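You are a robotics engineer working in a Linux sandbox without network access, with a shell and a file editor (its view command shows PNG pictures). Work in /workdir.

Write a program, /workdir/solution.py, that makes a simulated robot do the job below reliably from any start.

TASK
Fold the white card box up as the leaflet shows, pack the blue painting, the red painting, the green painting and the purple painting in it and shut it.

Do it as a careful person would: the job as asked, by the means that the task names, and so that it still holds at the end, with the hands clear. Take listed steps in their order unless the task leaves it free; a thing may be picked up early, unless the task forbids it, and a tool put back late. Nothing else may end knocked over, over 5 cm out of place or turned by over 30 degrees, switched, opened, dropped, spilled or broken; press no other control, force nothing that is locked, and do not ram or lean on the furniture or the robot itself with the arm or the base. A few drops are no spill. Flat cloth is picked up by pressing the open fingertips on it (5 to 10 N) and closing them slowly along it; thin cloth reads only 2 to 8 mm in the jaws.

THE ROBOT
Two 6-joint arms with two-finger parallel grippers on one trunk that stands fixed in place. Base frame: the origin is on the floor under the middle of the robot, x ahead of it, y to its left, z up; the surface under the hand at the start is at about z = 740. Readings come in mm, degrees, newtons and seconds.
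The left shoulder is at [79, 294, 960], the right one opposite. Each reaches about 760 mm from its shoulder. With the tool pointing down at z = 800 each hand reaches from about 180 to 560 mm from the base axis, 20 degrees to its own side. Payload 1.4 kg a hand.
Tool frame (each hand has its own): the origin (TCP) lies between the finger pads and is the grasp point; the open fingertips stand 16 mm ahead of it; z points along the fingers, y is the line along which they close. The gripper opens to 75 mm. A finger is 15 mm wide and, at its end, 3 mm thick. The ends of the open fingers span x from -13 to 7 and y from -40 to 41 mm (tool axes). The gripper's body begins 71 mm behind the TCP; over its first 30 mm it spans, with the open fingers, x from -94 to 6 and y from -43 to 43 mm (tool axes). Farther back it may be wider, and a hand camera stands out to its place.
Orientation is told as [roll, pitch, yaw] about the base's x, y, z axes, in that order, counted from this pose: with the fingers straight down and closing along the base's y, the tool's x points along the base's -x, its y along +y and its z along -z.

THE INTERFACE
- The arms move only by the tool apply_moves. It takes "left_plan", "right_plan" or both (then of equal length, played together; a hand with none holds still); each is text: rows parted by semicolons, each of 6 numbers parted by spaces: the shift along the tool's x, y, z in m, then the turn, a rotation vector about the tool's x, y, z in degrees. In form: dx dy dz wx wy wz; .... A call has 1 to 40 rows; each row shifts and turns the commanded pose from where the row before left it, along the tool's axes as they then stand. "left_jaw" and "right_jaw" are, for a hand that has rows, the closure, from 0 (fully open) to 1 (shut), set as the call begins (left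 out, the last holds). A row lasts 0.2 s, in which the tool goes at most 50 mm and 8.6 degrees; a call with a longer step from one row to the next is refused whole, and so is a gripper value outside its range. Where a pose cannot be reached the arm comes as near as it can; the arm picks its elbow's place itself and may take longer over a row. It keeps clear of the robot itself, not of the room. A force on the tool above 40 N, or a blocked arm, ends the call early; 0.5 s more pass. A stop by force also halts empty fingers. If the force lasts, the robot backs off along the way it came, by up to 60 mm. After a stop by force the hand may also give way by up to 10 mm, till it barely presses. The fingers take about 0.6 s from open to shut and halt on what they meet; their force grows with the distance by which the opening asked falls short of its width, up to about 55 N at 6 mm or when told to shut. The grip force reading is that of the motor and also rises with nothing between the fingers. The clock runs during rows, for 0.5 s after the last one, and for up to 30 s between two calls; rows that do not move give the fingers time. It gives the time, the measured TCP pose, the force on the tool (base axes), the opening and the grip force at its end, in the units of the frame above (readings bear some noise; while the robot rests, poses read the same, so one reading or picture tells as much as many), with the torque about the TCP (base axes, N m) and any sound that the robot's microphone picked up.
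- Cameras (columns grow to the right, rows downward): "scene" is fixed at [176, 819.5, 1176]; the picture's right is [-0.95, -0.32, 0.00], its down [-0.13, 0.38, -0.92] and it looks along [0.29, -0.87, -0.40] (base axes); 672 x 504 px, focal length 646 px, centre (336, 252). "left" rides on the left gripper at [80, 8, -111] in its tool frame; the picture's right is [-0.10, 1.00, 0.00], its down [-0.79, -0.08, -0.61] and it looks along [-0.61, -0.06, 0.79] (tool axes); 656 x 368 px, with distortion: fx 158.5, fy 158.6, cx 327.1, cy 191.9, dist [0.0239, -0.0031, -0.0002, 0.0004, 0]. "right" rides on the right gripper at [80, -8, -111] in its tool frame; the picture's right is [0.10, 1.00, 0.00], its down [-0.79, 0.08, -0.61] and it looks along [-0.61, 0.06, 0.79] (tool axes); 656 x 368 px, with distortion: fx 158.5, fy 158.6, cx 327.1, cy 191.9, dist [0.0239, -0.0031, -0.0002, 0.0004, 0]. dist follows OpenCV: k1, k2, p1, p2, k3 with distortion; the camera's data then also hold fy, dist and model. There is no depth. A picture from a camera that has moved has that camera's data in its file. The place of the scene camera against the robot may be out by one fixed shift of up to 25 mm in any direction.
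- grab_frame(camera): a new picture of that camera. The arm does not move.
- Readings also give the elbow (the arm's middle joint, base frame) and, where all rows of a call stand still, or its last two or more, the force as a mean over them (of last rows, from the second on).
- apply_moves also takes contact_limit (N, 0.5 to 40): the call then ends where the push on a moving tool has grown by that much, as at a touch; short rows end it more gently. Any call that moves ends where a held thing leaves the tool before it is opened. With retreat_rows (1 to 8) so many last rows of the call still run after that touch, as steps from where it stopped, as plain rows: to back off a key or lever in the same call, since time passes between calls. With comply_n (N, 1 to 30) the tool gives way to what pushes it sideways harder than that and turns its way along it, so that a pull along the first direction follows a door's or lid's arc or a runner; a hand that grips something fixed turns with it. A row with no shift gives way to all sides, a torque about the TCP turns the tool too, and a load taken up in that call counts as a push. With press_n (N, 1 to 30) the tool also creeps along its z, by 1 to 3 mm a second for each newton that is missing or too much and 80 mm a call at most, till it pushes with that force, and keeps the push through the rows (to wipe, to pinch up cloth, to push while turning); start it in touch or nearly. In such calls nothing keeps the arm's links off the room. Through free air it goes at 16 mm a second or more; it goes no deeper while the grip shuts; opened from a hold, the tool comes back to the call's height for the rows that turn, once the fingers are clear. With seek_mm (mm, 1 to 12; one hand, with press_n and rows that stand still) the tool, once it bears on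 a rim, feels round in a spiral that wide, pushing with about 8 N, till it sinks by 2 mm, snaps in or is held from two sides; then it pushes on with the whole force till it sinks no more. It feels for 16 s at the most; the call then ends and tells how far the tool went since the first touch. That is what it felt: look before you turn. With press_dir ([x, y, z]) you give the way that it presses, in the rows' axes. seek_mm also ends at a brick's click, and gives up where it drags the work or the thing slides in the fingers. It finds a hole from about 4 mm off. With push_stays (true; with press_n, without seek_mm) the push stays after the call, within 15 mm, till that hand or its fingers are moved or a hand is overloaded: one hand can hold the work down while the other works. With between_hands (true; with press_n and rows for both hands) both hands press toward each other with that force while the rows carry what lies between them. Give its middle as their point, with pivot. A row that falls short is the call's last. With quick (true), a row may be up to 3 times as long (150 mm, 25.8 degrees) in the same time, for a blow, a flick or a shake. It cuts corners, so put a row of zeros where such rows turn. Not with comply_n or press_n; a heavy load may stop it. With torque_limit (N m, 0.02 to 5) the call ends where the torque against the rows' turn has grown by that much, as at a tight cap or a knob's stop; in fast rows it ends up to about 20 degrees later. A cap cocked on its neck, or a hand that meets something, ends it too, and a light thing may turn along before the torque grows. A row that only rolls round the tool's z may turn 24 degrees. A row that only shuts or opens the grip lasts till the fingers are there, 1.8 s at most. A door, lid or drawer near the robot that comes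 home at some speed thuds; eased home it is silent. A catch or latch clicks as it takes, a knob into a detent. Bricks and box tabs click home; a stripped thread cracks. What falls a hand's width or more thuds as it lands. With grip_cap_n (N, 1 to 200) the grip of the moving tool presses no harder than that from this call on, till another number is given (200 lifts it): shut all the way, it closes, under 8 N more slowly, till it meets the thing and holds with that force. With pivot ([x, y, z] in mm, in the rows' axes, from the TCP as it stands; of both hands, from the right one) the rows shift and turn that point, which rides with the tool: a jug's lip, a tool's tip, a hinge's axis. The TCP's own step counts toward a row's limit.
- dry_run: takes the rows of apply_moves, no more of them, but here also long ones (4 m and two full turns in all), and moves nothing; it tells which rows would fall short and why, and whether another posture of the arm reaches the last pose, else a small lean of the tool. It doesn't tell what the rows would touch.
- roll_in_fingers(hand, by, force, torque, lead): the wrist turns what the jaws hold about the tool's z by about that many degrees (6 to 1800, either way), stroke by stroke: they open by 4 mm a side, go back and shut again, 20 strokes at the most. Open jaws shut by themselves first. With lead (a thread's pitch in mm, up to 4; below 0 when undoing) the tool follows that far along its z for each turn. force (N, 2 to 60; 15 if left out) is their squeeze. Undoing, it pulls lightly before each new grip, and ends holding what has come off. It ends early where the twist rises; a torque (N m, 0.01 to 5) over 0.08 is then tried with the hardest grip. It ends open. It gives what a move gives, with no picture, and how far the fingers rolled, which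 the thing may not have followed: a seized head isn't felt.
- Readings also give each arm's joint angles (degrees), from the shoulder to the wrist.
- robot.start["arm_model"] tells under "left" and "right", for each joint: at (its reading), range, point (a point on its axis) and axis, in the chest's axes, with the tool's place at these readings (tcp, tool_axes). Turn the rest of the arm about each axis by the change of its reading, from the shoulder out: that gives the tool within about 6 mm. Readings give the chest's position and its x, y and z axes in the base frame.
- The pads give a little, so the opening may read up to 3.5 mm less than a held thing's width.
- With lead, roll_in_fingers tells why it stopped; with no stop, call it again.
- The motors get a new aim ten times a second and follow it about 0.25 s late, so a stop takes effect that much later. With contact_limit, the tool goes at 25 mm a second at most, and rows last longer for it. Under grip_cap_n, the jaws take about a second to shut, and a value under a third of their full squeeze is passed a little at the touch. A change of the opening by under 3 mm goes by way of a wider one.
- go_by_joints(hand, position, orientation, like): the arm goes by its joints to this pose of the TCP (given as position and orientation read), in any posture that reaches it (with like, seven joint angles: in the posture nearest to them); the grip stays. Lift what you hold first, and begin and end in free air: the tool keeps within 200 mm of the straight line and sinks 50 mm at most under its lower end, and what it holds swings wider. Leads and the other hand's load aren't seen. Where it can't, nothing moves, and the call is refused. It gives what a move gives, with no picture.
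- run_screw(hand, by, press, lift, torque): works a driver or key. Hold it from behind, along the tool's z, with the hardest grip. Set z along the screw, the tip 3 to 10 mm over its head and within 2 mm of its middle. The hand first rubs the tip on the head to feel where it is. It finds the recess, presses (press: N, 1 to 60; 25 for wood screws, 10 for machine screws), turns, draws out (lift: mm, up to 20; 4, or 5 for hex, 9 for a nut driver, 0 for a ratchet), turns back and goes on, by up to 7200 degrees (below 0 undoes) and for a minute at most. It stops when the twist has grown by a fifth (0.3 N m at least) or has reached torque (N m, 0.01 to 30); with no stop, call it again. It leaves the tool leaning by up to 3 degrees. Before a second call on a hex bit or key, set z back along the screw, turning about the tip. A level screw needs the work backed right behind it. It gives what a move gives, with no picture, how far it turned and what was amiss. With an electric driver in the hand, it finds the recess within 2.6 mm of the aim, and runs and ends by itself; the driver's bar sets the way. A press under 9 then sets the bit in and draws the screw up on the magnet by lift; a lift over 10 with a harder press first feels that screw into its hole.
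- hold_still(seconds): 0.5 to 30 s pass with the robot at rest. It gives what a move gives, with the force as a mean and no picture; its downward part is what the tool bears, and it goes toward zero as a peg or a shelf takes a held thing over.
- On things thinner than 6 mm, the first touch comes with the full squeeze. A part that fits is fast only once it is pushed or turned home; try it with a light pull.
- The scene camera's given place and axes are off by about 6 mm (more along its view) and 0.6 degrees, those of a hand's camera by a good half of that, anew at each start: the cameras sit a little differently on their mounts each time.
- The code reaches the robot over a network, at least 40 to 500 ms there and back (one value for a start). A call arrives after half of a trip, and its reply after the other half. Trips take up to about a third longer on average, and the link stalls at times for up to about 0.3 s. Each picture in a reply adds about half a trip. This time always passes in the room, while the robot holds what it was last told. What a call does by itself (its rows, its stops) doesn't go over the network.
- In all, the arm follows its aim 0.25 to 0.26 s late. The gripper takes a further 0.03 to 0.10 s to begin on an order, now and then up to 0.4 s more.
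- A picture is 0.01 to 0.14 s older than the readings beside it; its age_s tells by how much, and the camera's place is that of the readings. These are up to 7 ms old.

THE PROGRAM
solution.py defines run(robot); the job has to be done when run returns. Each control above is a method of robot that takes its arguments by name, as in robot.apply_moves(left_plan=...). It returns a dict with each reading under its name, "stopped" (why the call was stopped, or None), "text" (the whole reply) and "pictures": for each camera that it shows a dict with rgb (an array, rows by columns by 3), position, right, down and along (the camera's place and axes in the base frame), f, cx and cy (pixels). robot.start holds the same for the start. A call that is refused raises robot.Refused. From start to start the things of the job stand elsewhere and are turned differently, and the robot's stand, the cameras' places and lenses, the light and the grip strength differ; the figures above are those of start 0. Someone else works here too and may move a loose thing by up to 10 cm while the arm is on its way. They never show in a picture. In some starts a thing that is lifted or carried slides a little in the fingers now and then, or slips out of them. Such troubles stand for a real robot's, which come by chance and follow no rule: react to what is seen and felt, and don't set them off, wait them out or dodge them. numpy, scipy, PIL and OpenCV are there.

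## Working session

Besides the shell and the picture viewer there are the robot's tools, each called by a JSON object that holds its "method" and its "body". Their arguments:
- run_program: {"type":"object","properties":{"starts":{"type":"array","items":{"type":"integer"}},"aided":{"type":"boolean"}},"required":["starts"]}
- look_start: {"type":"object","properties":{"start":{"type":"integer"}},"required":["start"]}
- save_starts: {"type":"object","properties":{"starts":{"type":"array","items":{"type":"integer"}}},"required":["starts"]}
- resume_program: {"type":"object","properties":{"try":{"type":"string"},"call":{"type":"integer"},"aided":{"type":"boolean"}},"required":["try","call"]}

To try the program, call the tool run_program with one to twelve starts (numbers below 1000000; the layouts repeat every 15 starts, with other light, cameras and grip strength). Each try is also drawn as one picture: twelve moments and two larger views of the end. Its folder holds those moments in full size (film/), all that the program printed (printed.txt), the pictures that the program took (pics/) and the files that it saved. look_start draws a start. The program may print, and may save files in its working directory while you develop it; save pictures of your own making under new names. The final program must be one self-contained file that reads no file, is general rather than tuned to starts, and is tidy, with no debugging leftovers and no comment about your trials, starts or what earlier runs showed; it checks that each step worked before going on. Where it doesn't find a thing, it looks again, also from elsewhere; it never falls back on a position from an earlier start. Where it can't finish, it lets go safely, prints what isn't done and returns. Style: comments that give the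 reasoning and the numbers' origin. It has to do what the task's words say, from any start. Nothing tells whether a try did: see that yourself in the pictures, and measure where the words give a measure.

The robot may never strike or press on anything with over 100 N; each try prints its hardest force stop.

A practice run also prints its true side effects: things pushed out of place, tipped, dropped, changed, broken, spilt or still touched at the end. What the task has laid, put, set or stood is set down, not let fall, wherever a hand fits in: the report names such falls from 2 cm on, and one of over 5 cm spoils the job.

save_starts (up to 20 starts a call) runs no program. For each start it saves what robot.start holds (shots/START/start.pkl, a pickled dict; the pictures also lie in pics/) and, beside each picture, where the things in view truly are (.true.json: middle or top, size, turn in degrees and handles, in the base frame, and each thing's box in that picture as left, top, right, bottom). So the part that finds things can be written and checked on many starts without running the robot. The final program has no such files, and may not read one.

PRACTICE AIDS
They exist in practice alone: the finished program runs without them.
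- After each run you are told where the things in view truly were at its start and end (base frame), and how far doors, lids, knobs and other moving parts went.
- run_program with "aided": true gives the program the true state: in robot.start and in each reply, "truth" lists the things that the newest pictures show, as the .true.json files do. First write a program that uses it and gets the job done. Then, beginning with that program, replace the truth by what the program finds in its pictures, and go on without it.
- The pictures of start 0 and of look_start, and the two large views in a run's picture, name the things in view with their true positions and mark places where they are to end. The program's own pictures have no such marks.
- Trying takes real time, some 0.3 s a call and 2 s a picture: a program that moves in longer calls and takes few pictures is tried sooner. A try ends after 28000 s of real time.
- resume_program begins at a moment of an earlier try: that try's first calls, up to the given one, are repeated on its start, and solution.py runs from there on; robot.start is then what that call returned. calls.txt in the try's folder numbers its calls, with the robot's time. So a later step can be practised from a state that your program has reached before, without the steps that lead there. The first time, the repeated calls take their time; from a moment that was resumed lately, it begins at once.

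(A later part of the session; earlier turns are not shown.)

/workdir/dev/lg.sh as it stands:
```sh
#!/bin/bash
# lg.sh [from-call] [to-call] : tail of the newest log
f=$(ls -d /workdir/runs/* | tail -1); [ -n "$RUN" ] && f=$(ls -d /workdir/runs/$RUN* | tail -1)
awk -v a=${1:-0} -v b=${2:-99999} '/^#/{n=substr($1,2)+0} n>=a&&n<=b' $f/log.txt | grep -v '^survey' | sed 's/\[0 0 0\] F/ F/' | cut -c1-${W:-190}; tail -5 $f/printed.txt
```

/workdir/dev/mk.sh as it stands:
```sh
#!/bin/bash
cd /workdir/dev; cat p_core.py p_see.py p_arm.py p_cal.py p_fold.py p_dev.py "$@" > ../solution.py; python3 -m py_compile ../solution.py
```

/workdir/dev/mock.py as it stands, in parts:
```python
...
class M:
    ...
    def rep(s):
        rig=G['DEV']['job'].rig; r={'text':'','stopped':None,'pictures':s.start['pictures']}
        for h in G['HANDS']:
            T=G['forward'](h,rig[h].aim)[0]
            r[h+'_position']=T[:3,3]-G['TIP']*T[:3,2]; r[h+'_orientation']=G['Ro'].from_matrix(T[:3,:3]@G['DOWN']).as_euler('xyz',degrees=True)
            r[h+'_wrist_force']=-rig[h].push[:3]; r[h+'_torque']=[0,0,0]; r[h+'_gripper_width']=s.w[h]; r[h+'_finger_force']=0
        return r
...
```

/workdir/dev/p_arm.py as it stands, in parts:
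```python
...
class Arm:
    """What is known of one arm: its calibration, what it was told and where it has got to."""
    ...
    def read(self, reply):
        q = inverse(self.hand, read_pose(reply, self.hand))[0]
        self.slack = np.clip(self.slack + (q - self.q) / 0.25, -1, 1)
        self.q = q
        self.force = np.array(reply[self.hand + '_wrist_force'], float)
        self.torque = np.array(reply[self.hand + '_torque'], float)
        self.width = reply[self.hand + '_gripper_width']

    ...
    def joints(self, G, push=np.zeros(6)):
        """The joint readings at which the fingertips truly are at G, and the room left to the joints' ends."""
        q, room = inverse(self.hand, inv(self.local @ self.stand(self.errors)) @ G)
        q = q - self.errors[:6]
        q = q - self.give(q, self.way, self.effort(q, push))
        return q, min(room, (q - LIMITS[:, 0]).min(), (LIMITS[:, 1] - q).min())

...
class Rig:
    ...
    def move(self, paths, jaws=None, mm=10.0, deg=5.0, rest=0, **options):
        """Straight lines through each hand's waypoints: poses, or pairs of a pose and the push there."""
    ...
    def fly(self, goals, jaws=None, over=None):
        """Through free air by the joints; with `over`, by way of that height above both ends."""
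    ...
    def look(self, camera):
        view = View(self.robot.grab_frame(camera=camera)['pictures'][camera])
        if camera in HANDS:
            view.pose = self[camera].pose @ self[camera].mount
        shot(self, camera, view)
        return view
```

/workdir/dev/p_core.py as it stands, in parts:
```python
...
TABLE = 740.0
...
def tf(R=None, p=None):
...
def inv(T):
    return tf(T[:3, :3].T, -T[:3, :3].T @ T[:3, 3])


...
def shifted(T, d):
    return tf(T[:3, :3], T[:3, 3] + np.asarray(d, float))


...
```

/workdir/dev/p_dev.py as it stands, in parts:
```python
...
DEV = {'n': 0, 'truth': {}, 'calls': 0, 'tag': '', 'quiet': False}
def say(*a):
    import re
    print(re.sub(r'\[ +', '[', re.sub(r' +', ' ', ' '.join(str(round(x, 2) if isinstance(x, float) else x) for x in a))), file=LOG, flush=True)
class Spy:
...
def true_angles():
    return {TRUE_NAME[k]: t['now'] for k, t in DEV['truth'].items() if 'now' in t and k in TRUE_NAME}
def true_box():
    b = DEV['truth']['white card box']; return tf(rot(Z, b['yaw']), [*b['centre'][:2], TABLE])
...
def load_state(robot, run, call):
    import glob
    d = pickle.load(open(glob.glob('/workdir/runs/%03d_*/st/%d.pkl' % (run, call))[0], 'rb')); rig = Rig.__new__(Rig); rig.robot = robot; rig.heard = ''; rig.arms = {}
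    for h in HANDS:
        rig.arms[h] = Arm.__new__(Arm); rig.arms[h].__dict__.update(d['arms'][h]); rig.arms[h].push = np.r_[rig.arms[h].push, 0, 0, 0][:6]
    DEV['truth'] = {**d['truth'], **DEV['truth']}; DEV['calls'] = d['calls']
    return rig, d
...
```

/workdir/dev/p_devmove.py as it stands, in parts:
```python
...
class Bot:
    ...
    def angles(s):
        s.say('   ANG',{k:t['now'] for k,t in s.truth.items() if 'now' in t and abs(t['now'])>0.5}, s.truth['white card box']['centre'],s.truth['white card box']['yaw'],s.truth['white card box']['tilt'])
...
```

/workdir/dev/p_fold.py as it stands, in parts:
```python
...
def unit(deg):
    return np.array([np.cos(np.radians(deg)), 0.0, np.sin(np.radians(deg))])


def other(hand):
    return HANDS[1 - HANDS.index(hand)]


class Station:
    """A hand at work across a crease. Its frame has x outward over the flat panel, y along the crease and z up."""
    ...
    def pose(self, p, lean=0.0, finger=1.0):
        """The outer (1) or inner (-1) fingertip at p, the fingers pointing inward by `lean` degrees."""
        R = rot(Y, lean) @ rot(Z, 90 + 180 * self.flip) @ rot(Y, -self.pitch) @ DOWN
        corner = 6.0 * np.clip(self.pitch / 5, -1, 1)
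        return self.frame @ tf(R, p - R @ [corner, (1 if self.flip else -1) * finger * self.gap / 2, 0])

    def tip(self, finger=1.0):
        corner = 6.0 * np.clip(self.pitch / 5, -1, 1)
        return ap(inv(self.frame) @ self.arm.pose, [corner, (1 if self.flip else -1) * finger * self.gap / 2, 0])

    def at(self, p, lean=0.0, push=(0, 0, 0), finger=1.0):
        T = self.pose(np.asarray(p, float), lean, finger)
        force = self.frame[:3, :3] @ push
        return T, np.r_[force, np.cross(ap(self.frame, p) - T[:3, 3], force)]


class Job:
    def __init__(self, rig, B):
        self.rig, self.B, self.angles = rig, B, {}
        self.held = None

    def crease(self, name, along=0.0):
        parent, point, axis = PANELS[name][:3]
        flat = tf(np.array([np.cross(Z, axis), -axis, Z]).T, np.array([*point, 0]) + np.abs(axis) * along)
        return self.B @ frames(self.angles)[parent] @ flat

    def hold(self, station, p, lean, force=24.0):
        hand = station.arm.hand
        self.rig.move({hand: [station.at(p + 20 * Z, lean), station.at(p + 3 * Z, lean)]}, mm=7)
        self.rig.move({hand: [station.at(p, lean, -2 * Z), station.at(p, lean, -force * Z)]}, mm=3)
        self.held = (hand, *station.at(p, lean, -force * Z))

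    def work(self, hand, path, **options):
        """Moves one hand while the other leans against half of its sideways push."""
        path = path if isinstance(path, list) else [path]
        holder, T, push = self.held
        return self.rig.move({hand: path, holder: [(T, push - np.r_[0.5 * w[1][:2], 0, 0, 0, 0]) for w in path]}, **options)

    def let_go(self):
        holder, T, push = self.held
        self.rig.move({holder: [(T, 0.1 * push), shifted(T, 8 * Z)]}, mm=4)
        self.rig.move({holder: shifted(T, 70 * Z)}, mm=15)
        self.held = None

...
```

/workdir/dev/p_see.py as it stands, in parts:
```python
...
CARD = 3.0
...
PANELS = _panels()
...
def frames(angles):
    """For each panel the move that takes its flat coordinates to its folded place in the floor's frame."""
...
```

```bash
cd /workdir/dev; ./lg.sh
```

```text
#32 l[-126.7 -1.2 31.6] e[1.9 -1.4 -0.1] F[0 -1 1] M[-1 -5 0] w30.2 r[122.3 2.1 34.6] e[-0.7 1. 1.3][0 0 0] F[0 0 0] M[-2 0 3] w0.0 box(405 -11 741 y-105 t0)
#33 r[120.6 -0.4 6.7] e[-1. -0.3 0.7] F[0 1 0] M[0 -3 -1] w0.0 
#34 r[120.9 0.4 4.5] e[-0.3 0.4 1.4] F[2 -2 26] M[3 5 -2] w0.0 
#35 look scene 
TEST 6 9 creep
 t=68.4 R=-0.1 L=-0.0 radial 4.5 tangential -1.7 [47.6 2.1 -0.6] [4.2 2.3 5.6]
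 t=69.6 R=-0.1 L=-0.0 radial -2.7 tangential -1.1 [40.4 1.6 0. ] [8.7 0.5 2.5]
 t=71.0 R=8.9 L=2.0 radial -2.8 tangential 0.5 [37.2 1. 37.9] [8.6 -3.7 -0.3]
 t=73.3 R=9.2 L=2.0 radial -3.0 tangential 0.4 [36.9 0.9 38.9] [8.6 -1.3 0.8]
 t=75.5 R=9.2 L=2.0 radial -3.1 tangential 0.5 [36.8 0.9 39. ] [9. -1.7 0. ]
 t=77.7 R=9.2 L=2.0 radial -3.1 tangential 0.6 [36.8 0.9 39.1] [9. -0.6 0.8]
 t=79.9 R=9.3 L=2.0 radial -3.2 tangential 0.3 [36.7 0.9 39.2] [8.1 -1. -0.6]
 t=82.2 R=9.3 L=2.1 radial -3.1 tangential 0.4 [36.7 0.9 39.4] [9.1 -2.2 0.8]
 t=84.8 R=-0.1 L=1.2 radial 13.5 tangential 9.6 [56.5 2.4 11.9] [-0.4 -1. -0.7]
TEST 0 9 creep
 t=88.9 R=-0.1 L=-0.0 radial -1.9 tangential 0.7 [41.2 0.2 1.8] [4.3 0.4 3.8]
 t=90.1 R=-0.1 L=-0.0 radial -2.9 tangential 1.1 [40.2 0.1 2.2] [9.2 -2.4 4.2]
 t=91.5 R=-0.1 L=-0.1 radial -61.6 tangential 38.6 [-18.3 -1.3 39.9] [-0.5 -1. -1. ]
 t=93.8 R=-0.1 L=-0.1 radial -61.5 tangential 38.7 [-18.2 -1.5 39.9] [0.3 1. -1. ]
 t=96.0 R=-0.1 L=-0.1 radial -61.3 tangential 39.2 [-18.1 -1.9 40.4] [0.3 0.1 -1.2]
 t=98.2 R=-0.1 L=-0.1 radial -61.4 tangential 39.3 [-18.1 -2. 40.6] [-0.6 -0.7 -0.6]
 t=100.4 R=-0.1 L=-0.1 radial -61.4 tangential 39.6 [-18.1 -2.2 40.8] [0.5 -0.5 0. ]
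 t=102.6 R=-0.1 L=-0.1 radial -61.6 tangential 39.5 [-18.4 -2.5 40.8] [-0.4 0.8 -1.2]
 t=105.3 R=-0.1 L=-0.1 radial 11.7 tangential 10.4 [54.9 2.6 11.4] [-0.4 -1.8 -0.8]
TEST 12 9 creep
 t=109.3 R=-0.1 L=-0.1 radial -1.5 tangential -1.2 [41.5 0.4 -0.2] [3.1 2.8 4. ]
 t=110.5 R=-0.1 L=-0.1 radial -3.1 tangential -1.2 [40. 0.1 -0.2] [9.6 1.4 2.9]
 t=112.0 R=9.1 L=2.2 radial -3.1 tangential 0.3 [36.9 -0.4 38.6] [9.4 0.1 0.2]
 t=114.2 R=9.1 L=2.3 radial -3.1 tangential 0.4 [36.8 -0.4 38.7] [9.4 0.4 0.6]
 t=116.4 R=9.2 L=2.3 radial -3.1 tangential 0.2 [36.8 -0.4 38.9] [9.7 0.4 0.2]
 t=118.6 R=9.2 L=2.4 radial -3.1 tangential 0.4 [36.7 -0.4 39.1] [9.4 -0.2 0.1]
 t=120.9 R=9.2 L=2.4 radial -3.1 tangential 0.7 [36.7 -0.4 39.5] [9.8 -0.3 0.7]
 t=123.1 R=9.3 L=2.4 radial -3.2 tangential 0.5 [36.6 -0.5 39.6] [8.7 -0.4 -0.5]
 t=125.9 R=-0.2 L=1.1 radial 12.4 tangential 11.9 [55.3 4.2 13.7] [0.5 -3.4 -0.7]
TEST 6 9 follow
 t=130.0 R=-0.1 L=1.1 radial 1.0 tangential -2.3 [44.1 2.9 -0.4] [3.2 2. 5.2]
 t=131.2 R=-0.1 L=1.1 radial -3.0 tangential -2.1 [40.2 2.4 -0.2] [7.7 2.4 2.4]
 t=132.7 R=7.0 L=1.5 radial -3.2 tangential -0.6 [38.2 2.4 29.1] [8.6 0.1 -1.6]
 t=134.4 R=15.1 L=3.7 radial -3.6 tangential 0.7 [30.8 2.5 62.6] [10.2 3.7 2.1]
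 t=135.9 R=22.6 L=4.3 radial -3.7 tangential 1.8 [20.2 2.5 91.3] [10.7 4. 2.9]
 t=137.1 R=27.9 L=4.8 radial -3.2 tangential 2.5 [11. 2.4 110.8] [9.3 2.6 2.8]
 t=140.8 R=3.2 L=1.3 radial 11.4 tangential 22.4 [52.3 0.8 38.4] [-0.8 -2.5 -0.2]
 t=143.8 R=1.2 L=-0.1 radial -12.0 tangential 13.3 [30.8 0.7 19.2] [0.2 -0.5 -1.5]
TEST 6 9 fast
 t=147.9 R=0.1 L=-0.1 radial 5.3 tangential -2.6 [48.4 1.5 -0.8] [4.2 1.5 4.8]
 t=149.2 R=0.2 L=-0.2 radial -2.8 tangential -2.0 [40.3 0.8 0.2] [10.2 -0.6 2.6]
 t=152.0 R=30.9 L=4.8 radial -3.9 tangential 1.1 [5.3 0.9 119.3] [8.1 3.4 2.3]
 t=155.9 R=4.3 L=1.4 radial 11.2 tangential 21.4 [51.4 3.1 41.9] [-0.8 -4. -0.6]
 t=159.1 R=1.3 L=-0.1 radial -11.8 tangential 12.3 [31. 2.9 18.6] [-0.2 -0.5 -0.9]
```

```bash
cd /workdir/dev
cat > e16.py <<'E'

def run(robot):
    robot=Spy(robot); rig,d=load_state(robot,12,31); job=DEV['job']=Job(rig,d['B'])
    DEV['quiet']=True
    for hand,name in (('left','sideL'),('right','sideR')):
        F=job.crease(name)
        s=Station(rig[hand],F,45,hand=='left'); h=Station(rig[other(hand)],F,0,hand=='left')
        p=np.array([-140,0,3.])
        rig.fly({hand:s.pose(np.array([50,0,30.]),10),other(hand):h.pose(p+30*Z,-20)},{hand:45,other(hand):0},over=830)
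        job.hold(h,p,-20); rig.look('scene')
        edge=43.1
        def slip():
            a=true_angles().get(name,0); c=edge*unit(a)+1.5*Z; d=s.tip()-c
            say('   %s=%.1f radial %.1f tangential %.1f'%(name,a,d@unit(a),d@unit(a+90)), s.tip(), F[:3,:3].T@rig[hand].force)
        for lean,squeeze in ((10,15),(16,15),(10,12)):
            say('TEST',hand,lean,squeeze)
            rig.move({hand: [s.at([edge + 7, 0, 20], lean), s.at([edge + 7, 0, 5], lean)]}, mm=9)
            rig.move({hand: s.at([edge + 7, 0, 0], lean, -2.5 * Z)}, mm=3)
            job.work(hand, s.at([edge, 0, 0], lean, -4 * Z - 4 * X), mm=3, rest=1); slip()
            job.work(hand, s.at([edge, 0, 0], lean, -5 * Z - squeeze * X), mm=3); slip()
            def arc(a, squeeze, out=0, lift=4.8):
                return s.at((edge+out) * unit(a), lean, min(a / 15, 1) * lift * unit(a + 90) - squeeze * unit(a))
            for a in (10,17,22,27):
                job.work(hand,arc(a,squeeze),mm=4,rest=1); slip()
                if s.tip()[0]<20: break
            else:
                job.work(hand,[arc(12,6,0,1),arc(10,0,3,0),arc(10,0,12,0)],mm=6); slip()
            job.work(hand,[s.at([55,0,30],lean),s.at([35,0,25],lean),s.at([35,0,3],lean,-5*Z),s.at([35,0,20],lean)],mm=10); slip()
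        job.let_go()
E
./mk.sh e16.py; python3 mock.py 13
```

```text
125 lines
```

{"method": "resume_program", "body": {"try": "012_start13", "call": 31, "aided": true}}

```text
start 13: the program ran to its end; ended at 156 s after 59 calls; force stops 0; side effects: none; picture: runs/020_start13/film.png
truly, at the start (base frame, mm): white card box middle [405.0, -11.0, 741.0], turned -105.0 degrees; blue painting middle [413.0, 195.0, 748.0], turned -118.0 degrees; white card box inside top [407.0, -11.0, 743.0], turned -105.0 degrees; red painting middle [397.0, -276.0, 748.0], turned 41.0 degrees; green painting middle [638.0, 208.0, 748.0], turned 61.0 degrees; purple painting middle [588.0, -276.0, 748.0], turned 140.0 degrees; white card box left front ear middle [345.0, 122.0, 741.0], turned to -0.0 degrees (shut 90.0, open 0.0); white card box wall top middle [294.0, 19.0, 741.0], turned to -0.0 degrees (shut 90.0, open 0.0); white card box inner wall middle [270.0, 25.0, 741.0], turned to 0.0 degrees (shut 90.0, open 0.0); white card box front wall middle [318.0, 12.0, 741.0], turned to -0.0 degrees (shut 90.0, open 0.0); white card box left side middle [435.0, 98.0, 741.0], turned to 0.0 degrees (shut 90.0, open 0.0); white card box right front ear middle [287.0, -96.0, 741.0], turned to -0.0 degrees (shut 90.0, open 0.0); white card box right side middle [376.0, -120.0, 741.0], turned to 0.0 degrees (shut 90.0, open 0.0); white card box left back ear middle [522.0, 75.0, 741.0], turned to 0.0 degrees (shut 90.0, open 0.0); white card box right back ear middle [463.0, -143.0, 741.0], turned to 0.0 degrees (shut 90.0, open 0.0); white card box back wall middle [493.0, -34.0, 741.0], turned to -0.0 degrees (shut 90.0, open 0.0)
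truly, at the end (base frame, mm): white card box middle [406.0, -10.0, 741.0], turned -105.0 degrees; blue painting middle [413.0, 195.0, 748.0], turned -118.0 degrees; white card box inside top [408.0, -10.0, 743.0], turned -105.0 degrees; red painting middle [397.0, -276.0, 748.0], turned 41.0 degrees; green painting middle [638.0, 208.0, 748.0], turned 61.0 degrees; purple painting middle [588.0, -276.0, 748.0], turned 140.0 degrees; white card box right side middle [377.0, -119.0, 742.0], turned to 0.0 degrees (shut 90.0, open 0.0); white card box right back ear middle [464.0, -142.0, 742.0], turned to 0.4 degrees (shut 90.0, open 0.0); white card box right front ear middle [287.0, -95.0, 742.0], turned to 0.1 degrees (shut 90.0, open 0.0); white card box left side middle [435.0, 100.0, 742.0], turned to 0.1 degrees (shut 90.0, open 0.0); white card box front wall middle [318.0, 13.0, 742.0], turned to 0.0 degrees (shut 90.0, open 0.0); white card box back wall middle [494.0, -33.0, 742.0], turned to 0.0 degrees (shut 90.0, open 0.0); white card box left back ear middle [522.0, 76.0, 742.0], turned to 0.3 degrees (shut 90.0, open 0.0); white card box left front ear middle [345.0, 123.0, 742.0], turned to 0.1 degrees (shut 90.0, open 0.0); white card box wall top middle [294.0, 20.0, 742.0], turned to -0.0 degrees (shut 90.0, open 0.0); white card box inner wall middle [271.0, 26.0, 742.0], turned to -0.0 degrees (shut 90.0, open 0.0)
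truly, parts that move: white card box left front ear turns from 90 (shut) to 0 (open) degrees: -0 at the start, -0 to 0.1 on the way, 0.1 at the end; white card box wall top turns from 90 (shut) to 0 (open) degrees: -0 at the start, -0 to -0 on the way, -0 at the end; white card box inner wall turns from 90 (shut) to 0 (open) degrees: 0 at the start, 0 to 0 on the way, -0 at the end; white card box front wall turns from 90 (shut) to 0 (open) degrees: -0 at the start, -0 to -0 on the way, 0 at the end; white card box left side turns from 90 (shut) to 0 (open) degrees: 0 at the start, 0 to 13.6 on the way, 0.1 at the end; white card box right front ear turns from 90 (shut) to 0 (open) degrees: -0 at the start, -0 to 0.1 on the way, 0.1 at the end; white card box right side turns from 90 (shut) to 0 (open) degrees: 0 at the start, 0 to 14 on the way, 0 at the end; white card box left back ear turns from 90 (shut) to 0 (open) degrees: 0 at the start, 0 to 0.3 on the way, 0.3 at the end
```

```bash
cd /workdir/dev; ./lg.sh
```

```text
TEST left 10 15
 sideL=0.0 radial -2.0 tangential -2.0 [41.1 1.4 -0.5] [5.1 2.8 5. ]
 sideL=0.1 radial -4.0 tangential -2.0 [39.1 1.4 -0.4] [15.8 2.8 6.5]
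 sideL=4.0 radial -3.9 tangential -0.8 [39.2 0.6 3.4] [15.4 -0.4 -1.2]
 sideL=12.4 radial -4.0 tangential -0.5 [38.3 0.7 9.4] [15.3 -0.5 -0.7]
 sideL=13.6 radial -4.3 tangential -0.3 [37.8 0.7 10.3] [15.3 0.9 -0.7]
 sideL=0.0 radial -92.8 tangential 18.8 [-49.7 12.3 20.3] [-1.3 1.9 -0.3]
 sideL=0.0 radial -10.9 tangential 17.9 [32.2 2. 19.4] [0.2 -0.6 -0.9]
TEST left 16 15
 sideL=0.0 radial -1.8 tangential -1.6 [41.3 1.3 -0.1] [4.9 0.3 4.9]
 sideL=0.1 radial -4.4 tangential -1.6 [38.7 1. -0. ] [15.8 -0.2 5.7]
 sideL=6.5 radial -4.0 tangential -0.6 [38.9 0.5 5.4] [14.9 -0.4 -2.3]
 sideL=0.0 radial -93.4 tangential 32.9 [-50.3 8.6 34.4] [-1.2 -0.9 -0.9]
 sideL=0.0 radial -10.3 tangential 16.7 [32.8 2.4 18.2] [0.3 -0.3 -1.1]
TEST left 10 12
 sideL=0.0 radial -1.9 tangential -1.8 [41.2 0.4 -0.3] [5.4 1.7 3.8]
 sideL=0.1 radial -3.5 tangential -1.8 [39.6 0.5 -0.2] [11.8 1.2 5.2]
 sideL=5.8 radial -3.2 tangential -0.7 [39.8 -0.2 4.8] [11.7 -0.2 -0.9]
 sideL=13.2 radial -3.1 tangential -0.2 [39. -0.1 10.4] [12.9 0.3 -2.5]
 sideL=0.0 radial -79.0 tangential 23.0 [-35.9 5.5 24.5] [-0.1 1.8 0.2]
 sideL=0.0 radial -11.6 tangential 15.7 [31.5 3.2 17.2] [-0.2 -0. -0.9]
TEST right 10 15
 sideR=0.1 radial -0.3 tangential -1.2 [42.8 -0.7 0.4] [5.7 -1. 3.7]
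 sideR=0.1 radial 0.2 tangential -1.9 [43.3 -3.6 -0.3] [15.8 -1.1 3.4]
 sideR=9.3 radial 0.4 tangential -2.5 [43.3 -3.9 6. ] [15.2 -0.8 -2.3]
 sideR=14.0 radial -0.1 tangential -2.5 [42.3 -4. 9.5] [16.2 0. -3.1]
 sideR=13.8 radial -0.4 tangential -2.3 [42. -4.1 9.4] [16.1 -0.1 -2.6]
 sideR=0.0 radial -98.4 tangential 46.0 [-55.3 20.8 47.5] [-0. 0.2 -0.7]
 sideR=0.0 radial -11.1 tangential 19.7 [32. -1.5 21.2] [-0. 0.4 -0.8]
TEST right 16 15
 sideR=0.0 radial -1.1 tangential -1.1 [42. 0.7 0.4] [4.9 -0.9 4.8]
 sideR=0.1 radial -0.5 tangential -1.6 [42.6 -2. 0. ] [14.6 -2.1 1. ]
 sideR=9.5 radial -0.9 tangential -2.1 [42. -1.8 6.4] [15.6 0.8 -2.2]
 sideR=0.1 radial -96.5 tangential 60.6 [-53.5 22.7 62. ] [0.1 0.8 -0.3]
 sideR=0.0 radial -10.0 tangential 20.4 [33.1 -2.1 21.9] [-2. 0.3 -0.5]
TEST right 10 12
 sideR=0.0 radial -1.4 tangential -1.0 [41.7 -1.7 0.5] [4.4 -0.1 4. ]
 sideR=0.0 radial -1.1 tangential -1.4 [42. -4. 0.1] [13.2 -3. 2.6]
 sideR=8.9 radial -0.9 tangential -2.1 [42. -4.1 5.9] [11.6 -1.2 -3. ]
 sideR=0.0 radial -83.5 tangential 41.5 [-40.4 18.9 43. ] [0.6 -1.1 -0.8]
 sideR=0.0 radial -10.8 tangential 20.9 [32.3 -1.5 22.4] [-0.4 0.3 -1.6]
```

```bash
cd /workdir/dev
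python3 - <<'E'
s=open('p_fold.py').read()
a=s.index('class Job:')
s=s[:a]+'''def station(arm, frame, gap, places, pitch=0.0):
    """The way round, and the least change of pitch, at which the arm reaches all these (place, lean)."""
    def merit(s):
        room = min(arm.joints(s.pose(np.array(p, float), lean))[1] for p, lean in places)
        return min(room, 10) - 0.1 * abs(s.pitch - pitch) + 0.01 * min(room, 40)
    return max((Station(arm, frame, gap, flip, p) for flip in (False, True) for p in range(-10, 36, 5)), key=merit)


class Job:
    def __init__(self, rig, B):
        self.rig, self.B, self.angles = rig, B, {}
        self.held = None

    def crease(self, name, along=0.0):
        parent, point, axis = PANELS[name][:3]
        flat = tf(np.array([np.cross(Z, axis), -axis, Z]).T, np.array([*point, 0]) + np.abs(axis) * along)
        return self.B @ frames(self.angles)[parent] @ flat

    def nearer(self, frame):
        """The hand on whose side the frame's x points."""
        return 'left' if frame[1, 0] > 0 else 'right'

    def begin(self, s, start, lean, spot, holder_lean, finger=1.0, force=24.0):
        """Brings the working hand over `start`, and presses the other one's shut fingers on `spot`."""
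        spot, start = np.array(spot, float), np.array(start, float)
        h = station(self.rig[other(s.arm.hand)], s.frame, 0, [(spot, holder_lean), (spot + 70 * Z, holder_lean)])
        hand = h.arm.hand
        self.rig.fly({s.arm.hand: s.pose(start, lean, finger), hand: h.pose(spot + 60 * Z, holder_lean)}, {s.arm.hand: s.gap, hand: 0}, over=TABLE + 75)
        self.rig.move({hand: [h.at(spot + 20 * Z, holder_lean), h.at(spot + 3 * Z, holder_lean)]}, mm=9)
        self.rig.move({hand: [h.at(spot, holder_lean, -2 * Z), h.at(spot, holder_lean, -force * Z)]}, mm=3)
        self.held = (hand, *h.at(spot, holder_lean, -force * Z))
        look(self)

    def work(self, hand, path, jaws=None, **options):
        """Moves one hand while the other leans against half of its sideways push."""
        path = path if isinstance(path, list) else [path]
        holder, T, push = self.held
        return self.rig.move({hand: path, holder: [(T, push - np.r_[0.5 * w[1][:2], 0, 0, 0, 0]) for w in path]}, None if jaws is None else {hand: jaws}, **options)

    def let_go(self):
        holder, T, push = self.held
        self.rig.move({holder: [(T, 0.1 * push), shifted(T, 8 * Z), shifted(T, 20 * Z)]}, mm=5)
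        self.rig.move({holder: shifted(T, 70 * Z)}, mm=15)
        self.held = None

    def follow(self, s, steps, force, most, slack=4.0, finger=1.0):
        """Takes the fingertip through (place, lean, direction of the push), pushing as hard as it takes."""
        for p, lean, way in steps:
            for _ in range(5):
                self.work(s.arm.hand, s.at(p, lean, force * way, finger), mm=4, deg=4, rest=1)
                lag = (p - s.tip(finger)) @ way
                force = np.clip(force + 0.2 * lag, 0, most)
                if lag < slack or force == most:
                    break
        return force

    def crack(self, name, opposite, edge, width, along=0.0, top=34.0, squeeze=9.0):
        """Holds one panel flat and lifts the edge of the opposite one, so that the card between turns up."""
        frame, reach, lean = self.crease(opposite, along), edge + width, 11 if self.angles.get(opposite, 0) < 3 else 18
        hand = self.nearer(frame)

        def arc(a, squeeze, out=0.0):
            return s.at((reach + out) * unit(a) - width * X, lean, min(a / 15, 1) * 250 / reach * unit(a + 90) - squeeze * unit(a))
        s = station(self.rig[hand], frame, 45, [((edge + 10, 0, 0), lean), (reach * unit(top) - width * X, lean)])
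        self.begin(s, (edge + 9, 0, 50), lean, (-width - 0.7 * edge, 0, CARD), -5)
        self.rig.move({hand: [s.at([edge + 9, 0, 20], lean), s.at([edge + 9, 0, 5], lean)]}, mm=9)
        self.rig.move({hand: s.at([edge + 9, 0, 0], lean, -2.5 * Z)}, mm=3)
        self.work(hand, s.at([edge, 0, 0], lean, -4 * Z - 4 * X), mm=3, rest=1)
        self.work(hand, s.at([edge, 0, 0], lean, -4 * Z - squeeze * X), mm=3)
        self.work(hand, [arc(a * top, squeeze) for a in (0.1, 0.4, 0.7, 1)], mm=12)
        self.work(hand, [arc(0.7 * top, squeeze), arc(0.4 * top, squeeze), arc(0.35 * top, 0, 3), arc(0.35 * top, 0, 16)], mm=10)
        self.let_go()

    def fold(self, name, edge, strength, end, spot, along=0.0):
        """Scoops up a cracked panel and presses it over to `end` degrees."""
        frame = self.crease(name, along)
        hand, r = self.nearer(frame), edge - 9
        s = station(self.rig[hand], frame, 30, [((edge + 9, 0, 0), 20), ((-r, 0, 10), 8)])
        self.begin(s, (edge + 9, 0, 50), 20, (spot, 0, CARD), -22)
        self.rig.move({hand: [s.at([edge + 9, 0, 20], 20), s.at([edge + 9, 0, 5], 20)]}, mm=9)
        self.rig.move({hand: s.at([edge + 9, 0, 1], 20, -1.5 * Z)}, mm=3)
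        rise = [(0.9, 0.05, 20, -0.7, 0), (0.84, 0.16, 20, -1.3, 0.6), (0.72, 0.35, 20, -1.3, 0.7), (0.53, 0.53, 12, -1.0, 0.4), (0.3, 0.68, 5, -0.7, 0.1), (0, 0.72, 5, -0.6, 0)]
        rise = [s.at([x * edge, 0, z * edge], lean, strength * np.array([fx, 0, fz])) for x, z, lean, fx, fz in rise]
        self.work(hand, rise[0], mm=3.5, rest=1)
        self.work(hand, rise[1:], mm=3.5, rest=1)
        steps = [(r * unit(a) + 1.5 * Z - 1.5 * unit(a + 90), 8, unit(a + 90)) for a in np.linspace(105, end, 4)]
        force = self.follow(s, steps, strength, 2.2 * strength, 2)
        back = steps[-2::-1] + [(r * unit(75), 8, -X)]
        self.work(hand, [s.at(p, lean, way * 0.5 * force * max(0, 1 - k / 3)) for k, (p, lean, way) in enumerate(back)] + [s.at(back[-1][0] + 40 * Z + 10 * X, 8)], mm=6)

    def tuck(self, side, way):
        """Sweeps an ear round with the inner finger and pinches it against its side wall."""
        frame = self.crease(side)
        hand = self.nearer(frame)
        wall = 30 / np.tan(np.radians(self.angles[side]))

        def place(e, r=33.0):
            return np.array([wall - r * np.sin(np.radians(e)) + 5 * (1 + np.cos(np.radians(e))), way * (65.7 + 15 + r * np.cos(np.radians(e))), 19])

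        def push(e):
            return 2.5 * np.array([-np.cos(np.radians(e)), -way * np.sin(np.radians(e)), 0])
        s = station(self.rig[hand], frame, 48, [(place(-25) + 48 * X, 5), (place(90) + 48 * X, 5)], 20)
        start = place(0, 28) + 14 * X
        if self.held:
            self.rig.move({hand: s.at(start + 45 * Z, 5, finger=-1)}, {hand: s.gap}, mm=15)
        else:
            self.begin(s, start + 45 * Z, 5, (-140, 0, CARD), -22, -1, 15)
        self.rig.move({hand: s.at(start, 5, finger=-1)}, mm=9)
        for part in ((0, 20, 40), (60, 80), (100, 115), (130,)):
            self.work(hand, [s.at(place(e), 5, push(e), -1) for e in part], mm=6, rest=1)
        for gap in (32, 22, 13.5):
            s.gap = gap
            self.work(hand, s.at([wall + 1, way * (65.7 - 17), 19], 5), gap, mm=6, rest=1)
        for gap in (28, 48):
            s.gap = gap
            self.work(hand, s.at([wall + 4, way * (65.7 - 12), 19], 5), gap, mm=6)
        self.work(hand, [s.at(place(85), 5, finger=-1), s.at(place(80) + 45 * Z, 5, finger=-1)], mm=9)
'''
open('p_fold.py','w').write(s)
s=open('p_dev.py').read()
s+='''def look(job):
    job.rig.look('scene')
def truth_update(job):
    look(job); job.angles = {k: v for k, v in true_angles().items()}
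    if 'true0' not in job.__dict__: job.true0 = job.B @ inv(true_box())
    job.B = job.true0 @ true_box()
def resume(robot, run, call):
    robot = Spy(robot); rig, d = load_state(robot, run, call); job = DEV['job'] = Job(rig, d['B'])
    job.__dict__.update(d['job'] or {})
    return rig, job
'''
open('p_dev.py','w').write(s)
s=open('mock.py').read()
s=s.replace("r={'text':''","r={'time_s':0,'text':''")
open('mock.py','w').write(s)
E
cat > e17.py <<'E'

def run(robot):
    rig,job=resume(robot,12,31); truth_update(job)
    DEV['tag']='crackR'; job.crack('sideR','sideL',43.1,183); truth_update(job)
    DEV['tag']='crackL'; job.crack('sideL','sideR',43.1,183); truth_update(job)
    for name in ('sideR','sideL'):
        DEV['tag']=name; job.fold(name,43.1,4.8,148,-140); job.let_go(); truth_update(job)
    if DEV.get('mock'): job.angles.update(sideR=80,sideL=80)
    for name in ('sideL','sideR'):
        for way in (1,-1):
            DEV['tag']='ear%s%d'%(name[-1],way); job.tuck(name,way)
        job.let_go(); truth_update(job)
        if DEV.get('mock'): job.angles.update(sideR=80,sideL=80)
E
./mk.sh e17.py; python3 mock.py 13
```

```text
226 lines
```

{"method": "resume_program", "body": {"try": "012_start13", "call": 31, "aided": true}}

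```text
start 13: the program ran to its end; ended at 1545 s after 258 calls; force stops 0; side effects: split medium1 tipped; split narrow2 tipped; split narrow2 was pushed out of place; split medium1 was pushed out of place; split rack was pushed out of place; picture: runs/021_start13/film.png
truly, at the start (base frame, mm): white card box middle [405.0, -11.0, 741.0], turned -105.0 degrees; blue painting middle [413.0, 195.0, 748.0], turned -118.0 degrees; white card box inside top [407.0, -11.0, 743.0], turned -105.0 degrees; red painting middle [397.0, -276.0, 748.0], turned 41.0 degrees; green painting middle [638.0, 208.0, 748.0], turned 61.0 degrees; purple painting middle [588.0, -276.0, 748.0], turned 140.0 degrees; white card box left front ear middle [345.0, 122.0, 741.0], turned to -0.0 degrees (shut 90.0, open 0.0); white card box wall top middle [294.0, 19.0, 741.0], turned to -0.0 degrees (shut 90.0, open 0.0); white card box inner wall middle [270.0, 25.0, 741.0], turned to 0.0 degrees (shut 90.0, open 0.0); white card box front wall middle [318.0, 12.0, 741.0], turned to -0.0 degrees (shut 90.0, open 0.0); white card box left side middle [435.0, 98.0, 741.0], turned to 0.0 degrees (shut 90.0, open 0.0); white card box right front ear middle [287.0, -96.0, 741.0], turned to -0.0 degrees (shut 90.0, open 0.0); white card box right side middle [376.0, -120.0, 741.0], turned to 0.0 degrees (shut 90.0, open 0.0); white card box left back ear middle [522.0, 75.0, 741.0], turned to 0.0 degrees (shut 90.0, open 0.0); white card box right back ear middle [463.0, -143.0, 741.0], turned to 0.0 degrees (shut 90.0, open 0.0); white card box back wall middle [493.0, -34.0, 741.0], turned to -0.0 degrees (shut 90.0, open 0.0)
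truly, at the end (base frame, mm): white card box middle [403.0, -14.0, 741.0], turned -104.0 degrees; blue painting middle [413.0, 195.0, 748.0], turned -118.0 degrees; white card box inside top [405.0, -14.0, 743.0], turned -104.0 degrees; red painting middle [397.0, -276.0, 748.0], turned 41.0 degrees; green painting middle [638.0, 208.0, 748.0], turned 61.0 degrees; purple painting middle [588.0, -276.0, 748.0], turned 140.0 degrees; white card box left side middle [427.0, 80.0, 763.0], turned to 76.0 degrees (shut 90.0, open 0.0); white card box left back ear middle [487.0, 41.0, 768.0], turned to 83.3 degrees (shut 90.0, open 0.0); white card box left front ear middle [336.0, 99.0, 763.0], turned to 6.6 degrees (shut 90.0, open 0.0); white card box front wall middle [315.0, 8.0, 742.0], turned to 0.0 degrees (shut 90.0, open 0.0); white card box back wall middle [491.0, -36.0, 742.0], turned to 0.0 degrees (shut 90.0, open 0.0); white card box wall top middle [291.0, 14.0, 742.0], turned to -0.1 degrees (shut 90.0, open 0.0); white card box inner wall middle [267.0, 20.0, 742.0], turned to 0.1 degrees (shut 90.0, open 0.0); white card box right side middle [376.0, -124.0, 742.0], turned to 0.2 degrees (shut 90.0, open 0.0); white card box lid middle [574.0, -56.0, 742.0], turned to -0.0 degrees (shut 90.0, open 0.0); white card box left lid wing middle [602.0, 43.0, 742.0], turned to 0.3 degrees (shut 90.0, open 0.0)
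truly, parts that move: white card box left front ear turns from 90 (shut) to 0 (open) degrees: -0 at the start, -14.6 to 19.5 on the way, 6.6 at the end; white card box wall top turns from 90 (shut) to 0 (open) degrees: -0 at the start, -0.2 to 0.1 on the way, -0.1 at the end; white card box inner wall turns from 90 (shut) to 0 (open) degrees: 0 at the start, 0 to 0.9 on the way, 0.1 at the end; white card box front wall turns from 90 (shut) to 0 (open) degrees: -0 at the start, -1.2 to 0.2 on the way, 0 at the end; white card box left side turns from 90 (shut) to 0 (open) degrees: 0 at the start, -0.1 to 141.4 on the way, 76 at the end; white card box right front ear turns from 90 (shut) to 0 (open) degrees: -0 at the start, -0 to 0.3 on the way, 0.1 at the end; white card box right side turns from 90 (shut) to 0 (open) degrees: 0 at the start, -0.2 to 0.8 on the way, 0.2 at the end; white card box left back ear turns from 90 (shut) to 0 (open) degrees: 0 at the start, -14.6 to 154.7 on the way, 83.3 at the end
```

```bash
cd /workdir/dev; ./lg.sh | sed -E 's/ M\[[^]]*\]//g; s/\]\[[^]]*\] F/] F/g' | grep -E 'side[RL]=|ear[RL]=|heel[RL]=|box|TEXT|REACH|CLOSE|Error|Trace'
```

```text
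#32 look scene box(405 -11 741 y-105 t0)
#39 crackR l[-110.6 -3.1 4.6] e[2.3 -2.8 0.5] F[-5 1 6] w45.2 box(405 -11 742 y-105 t0)
#41 crackR l[-30.1 -1.2 129. ] e[43.5 -1.4 -1.8] F[-1 -2 -1] w44.9 wingR=1.3 box(406 -11 742 y-105 t0)
#50 crackL r[121.2 0.9 10. ] e[-0.5 0.9 0.7] F[0 0 0] w44.7 box(406 -11 741 y-105 t0)
#52 crackL r[112. 1.4 4.8] e[-1.8 0.7 0.7] F[5 -1 5] w44.9 box(406 -11 742 y-105 t0)
#54 crackL r[29.5 11.2 136.6] e[-43.9 11.1 5.4] F[1 -1 -1] w44.7 sideL=1.9 wingL=1.3 box(406 -11 745 y-105 t2)
#56 crackL l[-121.6 0. 21.7] e[0.5 0.6 -0.8] F[0 0 0] w0.0 sideL=4.3 box(405 -11 741 y-105 t0)
#81 sideL l[-118.2 -1.2 9.8] e[-1.2 -0.7 3.2] F[-5 -2 0] w30.4 sideL=7.5
#82 sideL l[-91.2 -1.8 37.8] e[-15. -2.1 5. ] F[-5 -2 2] w30.4 sideL=68.9
#83 sideL l[-65.3 -0.8 38.2] e[4.3 -0.6 1.6] F[-3 1 0] w30.2 sideL=108.5 box(406 -11 741 y-105 t0)
#84 sideL l[-56.9 -1.1 34.1] e[4.1 -0.9 -0.2] F[-3 -3 2] w30.2 sideL=122.7
#85 sideL l[-51.8 -1.2 30.8] e[2.4 -1.1 1.5] F[-2 -2 2] w30.2 sideL=131.9
#86 sideL l[-49.8 -1. 29. ] e[-1.3 -1. 6.1] F[-2 0 5] w30.2 earL=-1.7 sideL=135.2 heelL=-1.7
#87 sideL l[-49.2 -1. 28.5] e[-0.5 -1.2 5.5] F[-4 -1 6] w30.2 earL=-4.1 sideL=136.6 heelL=-4.1
#88 sideL l[-48.3 -0.6 27.7] e[0.2 -0.6 4.7] F[-2 1 7] w30.2 earL=-8.5 sideL=138.7 heelL=-8.4
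#89 sideL l[-47.3 -0.5 26.9] e[1.2 -0.4 4. ] F[-2 1 7] w30.2 earL=-12.5 sideL=140.5 heelL=-12.5
#90 sideL l[-47. -0.6 26.4] e[1.5 -0.6 3.5] F[-4 -2 7] w30.2 earL=-14.6 sideL=141.4 heelL=-14.6
#91 sideL l[-93.7 -1. 73.6] e[-0.1 -0.2 -0.9] F[1 0 -1] w29.9 earL=-1.2 sideL=81.1 heelL=-1.2
#100 earL1 l[-107.1 -101.4 20. ] e[1.4 -0.9 1.2] F[-5 -5 3] w47.6 earL=19.5 sideL=96.1
#103 earL1 l[-116.7 -55.7 17.5] e[-19.8 -1.7 -1.4] F[-2 -3 0] w47.8 earL=7.2 sideL=99.7 box(407 -12 741 y-106 t0)
#104 earL1 l[-106. -48.5 20.6] e[-22.7 -6. -1.8] F[-5 -2 1] w31.3 sideL=104.3
#106 earL1 l[-99.4 -47.8 20.2] e[-8.7 -4.6 -1.3] F[-1 1 0] w13.0 sideL=98.3
#107 earL1 l[-103.3 -48.6 20.2] e[-15.5 -0.9 -2. ] F[-3 2 -1] w27.8 sideL=103.9
#108 earL1 l[-111.3 -49.2 20.7] e[-34.9 -1.2 -2.6] F[-6 -1 0] w47.3 inner=0.9 front=-1.2 sideL=112.0 box(407 -12 742 y-106 t0)
#109 earL1 l[-96.8 -79.2 66. ] e[-4.3 2.3 2.5] F[-1 0 -1] w47.8 front=0.0 sideL=81.1 box(404 -13 741 y-104 t0)
#112 earL-1 l[-97.1 107.9 18.9] e[12.5 -4. 0.4] F[0 1 1] w47.8 sideL=89.8 heelL=33.1
#113 earL-1 l[-84.3 83.5 19.6] e[9.5 -8.1 0.8] F[1 3 2] w47.8 sideL=87.1 heelL=81.3
#114 earL-1 l[-97.6 56.9 13.1] e[-5.8 -15. -5.7] F[0 2 -1] w47.8 sideL=78.9 heelL=134.7
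#115 earL-1 l[-103.6 49.8 12.1] e[-7.3 -15. -6.8] F[1 2 1] w47.8 sideL=73.3 heelL=149.0
#116 earL-1 l[-83.4 54.4 20.7] e[0.3 -0.5 -1.7] F[0 3 0] w31.9 sideL=74.5 heelL=129.5
#117 earL-1 l[-85.5 54.6 20.8] e[-1.1 0.9 -1.1] F[1 2 -1] w22.0 sideL=79.8 heelL=140.6
#118 earL-1 l[-89.8 55.2 20.8] e[0.8 1. -0.7] F[1 2 -1] w13.3 heelL=154.7
#119 earL-1 l[-86. 64.1 26.5] e[2.4 4.1 4. ] F[-1 -2 -1] w28.4 sideL=74.6 heelL=117.9
#120 earL-1 l[-75.4 60.4 25.3] e[0.9 1.2 2.3] F[-1 -3 0] w48.4 sideL=75.9 heelL=109.9
#121 earL-1 l[-91.1 91.8 62.3] e[0.6 0.4 -1.1] F[0 0 0] w48.4 heelL=84.4
 REACH right [-95.9 87.4 13.4 79.9 53.7 -81.3] -1751.54
 REACH right [-95.9 87.4 13.4 79.9 53.7 -81.3] -23.99
 REACH right [-96.1 88.6 13.4 78.8 53.7 -81.4] -20.98
 REACH right [-96. 88.6 13.5 78.9 53.8 -81.2] -20.99
 REACH right [-96.5 88.5 13.5 79.2 54.1 -81.9] -21.0
#154 earR1 r[801.8 -152.8 -60. ] e[-75.8 -15.2 -43. ] F[1 0 0] w47.8 box(405 -13 741 y-104 t0)
 REACH right [-97. 88.5 13.4 79.3 54.1 -82.6] -20.99
 REACH right [-97.2 88.5 13.4 79.3 54. -82.8] -21.0
 REACH right [-97.4 88.4 13.5 79.8 53.7 -83. ] -20.99
 REACH right [-97.2 88.4 13.5 79.9 53.7 -82.9] -20.98
 REACH right [-97.2 88.4 13.5 79.9 53.7 -83. ] -20.99
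#189 earR1 r[768.8 -147.2 -64.2] e[-108.9 -6.6 -48.1] F[0 1 0] w27.8 box(404 -13 741 y-104 t0)
 REACH right [-97. 88.4 13.5 79.8 53.7 -82.8] -20.98
 REACH right [-97. 88.4 13.5 79.8 53.7 -82.7] -23.98
 REACH right [-96.4 87.3 13.5 80.4 53.7 -82. ] -30.02
 REACH right [-101.3 87.3 13.5 83.9 53.8 -88. ] -23.96
 REACH right [-101.6 88.5 13.5 82.7 53.9 -88.1] -20.99
 REACH right [-101.4 88.5 13.5 82.8 53.7 -87.8] -20.98
 REACH right [-100.7 88.5 13.5 82.3 53.6 -87.1] -20.98
#233 earR-1 r[747.3 -168.5 -48.2] e[-130.3 1. -31.5] F[1 0 0] w47.8 box(404 -12 741 y-104 t0)
#237 earR-1 r[747.2 -167.7 -49.1] e[-130.4 1.8 -32.4] F[-2 0 0] w47.8 box(403 -12 741 y-104 t0)
 REACH right [-100.2 88.4 13.4 81.7 53.6 -86.6] -20.98
 REACH right [-100. 88.4 13.4 81.5 53.7 -86.4] -20.99
#253 earR-1 r[753. -181.3 -50.5] e[-125. -17.9 -35.2] F[-2 0 0] w31.9 heelL=83.5
 REACH right [-99.7 88.3 13.5 81.6 53.8 -86. ] -20.99
 REACH right [-99.9 88.4 13.5 81.7 53.8 -86. ] -20.98
#261 earR-1 r[750.5 -183.3 -53.5] e[-127.2 -17.9 -37.4] F[0 0 -1] w13.9 box(403 -13 741 y-104 t0)
 REACH right [-99.9 88.4 13.5 81.7 53.8 -86. ] -20.99
 REACH right [-100.1 88.4 13.5 81.8 53.8 -86.2] -20.99
 REACH right [-100.1 88.4 13.5 81.8 53.8 -86.2] -23.98
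#287 earR-1 l[-45.2 -1.3 14.4] e[3. -1.3 -8.6] F[-1 0 -2] w0.0 box(403 -14 741 y-104 t0)
```

```bash
cd /workdir/dev; ./lg.sh 33 57; ./lg.sh 96 110; python3 - <<'E'
import pickle,numpy as np,sys
sys.path.insert(0,'/workdir/dev')
exec(open('/workdir/dev/p_core.py').read()); exec(open('/workdir/dev/p_see.py').read()); exec(open('/workdir/dev/p_arm.py').read())
np.set_printoptions(precision=2,suppress=True)
for c,h in ((39,'left'),(40,'left'),(52,'right'),(99,'left')):
    d=pickle.load(open('/workdir/runs/021_start13/st/%d.pkl'%c,'rb')); a=Arm.__new__(Arm); a.__dict__.update(d['arms'][h])
    T=inv(d['job']['B'])@a.pose; print(c,T[:3,:3].T,a.q)
E
```

```text
#33 crackR l[-121.5 -0.5 53.9] e[2. -0.8 -0.8] F[0 0 0] M[1 -4 1] w44.9 r[122.2 1.7 65.1] e[-1.1 0.7 1.8][0 0 0] F[0 0 0] M[-1 0 3] w0.0 
#34 crackR r[121.2 -0.1 5.8] e[-0.6 0. -0.2] F[0 -1 0] M[3 3 -1] w0.0 
#35 crackR r[121. 0.7 4.2] e[-0.4 0.7 1.2] F[1 -1 27] M[-1 11 -2] w0.0 
#36 look scene 
#37 crackR l[-121.3 -1.3 10.8] e[0.2 -1.1 1.5] F[0 0 0] M[-4 0 3] w44.9 
#38 crackR l[-121.8 -4.8 3.8] e[-0.5 -4.7 -0.5][-1 0 0] F[-1 -1 5] M[4 13 -1] w44.9 
#39 crackR l[-110.6 -3.1 4.6] e[2.3 -2.8 0.5][-1 -1 0] F[-5 1 6] M[-2 17 1] w45.2 box(405 -11 742 y-105 t0)
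#40 crackR l[-109.8 -3. 4.6] e[2.7 -2.8 0.5][-1 -1 0] F[-9 -2 2] M[3 25 2] w45.8 
#41 crackR l[-30.1 -1.2 129. ] e[43.5 -1.4 -1.8][0 -8 -1] F[-1 -2 -1] M[-1 -2 -4] w44.9 wingR=1.3 box(406 -11 742 y-105 t0)
#42 crackR l[-120.4 -2.6 54.8] e[1.2 -2.2 0.8][-1 -1 0] F[0 1 0] M[0 0 4] w44.9 
#43 crackR r[121.2 1.3 22.6] e[-1.1 1.6 0.1] F[0 0 -1] M[1 -5 3] w0.0 
#44 crackR r[121.5 1.5 73.9] e[-0.3 1.6 0.9] F[1 0 0] M[-1 -1 1] w0.0 
#45 look scene 
#46 crackL r[121.1 1.1 54.7] e[-0.4 1. -0.1] F[-1 1 1] M[0 -3 -3] w44.7 l[-123.2 -0.3 64.4] e[0.3 -0.5 0.9][0 0 0] F[-1 0 1] M[-2 0 1] w0.0 
#47 crackL l[-120.9 -0.3 5.2] e[0.8 -0.1 -0.8] F[0 -1 1] M[-1 1 -1] w0.0 
#48 crackL l[-120.8 -0.1 1.8] e[0.9 -0.2 -1.2] F[1 1 25] M[-9 -2 1] w0.0 
#49 look scene 
#50 crackL r[121.2 0.9 10. ] e[-0.5 0.9 0.7] F[0 0 0] M[0 -4 -3] w44.7 box(406 -11 741 y-105 t0)
#51 crackL r[122.9 0. 4.4] e[1.4 0.1 0. ][0 -1 0] F[0 1 7] M[9 -19 2] w44.7 
#52 crackL r[112. 1.4 4.8] e[-1.8 0.7 0.7] F[5 -1 5] M[2 -14 -5] w44.9 box(406 -11 742 y-105 t0)
#53 crackL r[112.2 -0. 4.8] e[-0.4 0.2 0.9] F[9 1 1] M[-2 -23 4] w45.5 
#54 crackL r[29.5 11.2 136.6] e[-43.9 11.1 5.4][3 9 0] F[1 -1 -1] M[-1 2 3] w44.7 sideL=1.9 wingL=1.3 box(406 -11 745 y-105 t2)
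#55 crackL r[120.1 -1.1 55.7] e[-2.2 -0.1 1.7][0 1 0] F[-1 2 0] M[-3 -1 -1] w44.7 
#56 crackL l[-121.6 0. 21.7] e[0.5 0.6 -0.8] F[0 0 0] M[0 -3 1] w0.0 sideL=4.3 box(405 -11 741 y-105 t0)
#57 crackL l[-121.3 0.1 71.5] e[0.4 0.3 -1.5] F[-1 0 -1] M[3 0 0] w0.0 
#96 earL1 r[49.8 0.2 6.3] e[1.1 0.2 0.4] F[-1 0 0] M[-1 1 -3] w0.0 
#97 earL1 r[49.5 1.4 4.5] e[1.2 1.1 1.3] F[0 0 16] M[3 16 6] w0.0 
#98 look scene 
#99 earL1 l[-144.3 -104.2 18.2] e[0.7 -1.2 -0.7][-1 0 0] F[0 -1 2] M[-3 2 -1] w48.1 
#100 earL1 l[-107.1 -101.4 20. ] e[1.4 -0.9 1.2] F[-5 -5 3] M[5 -13 -7] w47.6 earL=19.5 sideL=96.1
#101 earL1 l[-110.2 -101.3 19.8] e[-16.6 -20.6 0.9][-4 3 0] F[-6 -8 7] M[17 -27 -14] w47.6 
#102 earL1 l[-117.3 -91.2 14.8] e[-25.5 -29.4 -4.1][-6 5 0] F[-3 -7 4] M[7 -12 -15] w47.6 
#103 earL1 l[-116.7 -55.7 17.5] e[-19.8 -1.7 -1.4][-1 4 1] F[-2 -3 0] M[-7 -1 -5] w47.8 earL=7.2 sideL=99.7 box(407 -12 741 y-106 t0)
#104 earL1 l[-106. -48.5 20.6] e[-22.7 -6. -1.8][-2 5 1] F[-5 -2 1] M[3 5 5] w31.3 sideL=104.3
#105 earL1 l[-102.7 -47.7 20.5] e[-17.8 -3.8 -1.3][-1 4 1] F[-1 1 0] M[-4 13 -2] w22.3 
#106 earL1 l[-99.4 -47.8 20.2] e[-8.7 -4.6 -1.3][-1 2 0] F[-1 1 0] M[-5 5 4] w13.0 sideL=98.3
#107 earL1 l[-103.3 -48.6 20.2] e[-15.5 -0.9 -2. ][0 3 1] F[-3 2 -1] M[5 -1 -2] w27.8 sideL=103.9
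#108 earL1 l[-111.3 -49.2 20.7] e[-34.9 -1.2 -2.6][0 7 2] F[-6 -1 0] M[5 8 0] w47.3 inner=0.9 front=-1.2 sideL=112.0 box(407 -12 742 y-106 t0)
#109 earL1 l[-96.8 -79.2 66. ] e[-4.3 2.3 2.5] F[-1 0 -1] M[3 -1 1] w47.8 front=0.0 sideL=81.1 box(404 -13 741 y-104 t0)
#110 earL-1 l[-144.1 115.7 65.6] e[0.1 1.3 1.2] F[-1 -5 0] M[4 0 2] w47.8 
39 [[ 0.   -1.    0.02]
 [-0.98 -0.01 -0.2 ]
 [ 0.2  -0.02 -0.98]] [23.21 53.08 79.2  44.43 77.4  12.11]
40 [[ 0.   -1.    0.02]
 [-0.98 -0.01 -0.2 ]
 [ 0.2  -0.02 -0.98]] [23.38 52.98 79.21 44.29 77.15 12.4 ]
52 [[-0.   -1.    0.  ]
 [-0.98  0.    0.2 ]
 [-0.2  -0.   -0.98]] [ 20.2   39.47 106.23  29.42  79.02  34.8 ]
99 [[ 0.02 -0.94 -0.33]
 [-1.    0.   -0.08]
 [ 0.08  0.33 -0.94]] [ 25.35  18.38 136.24   3.03  88.55  14.85]
```

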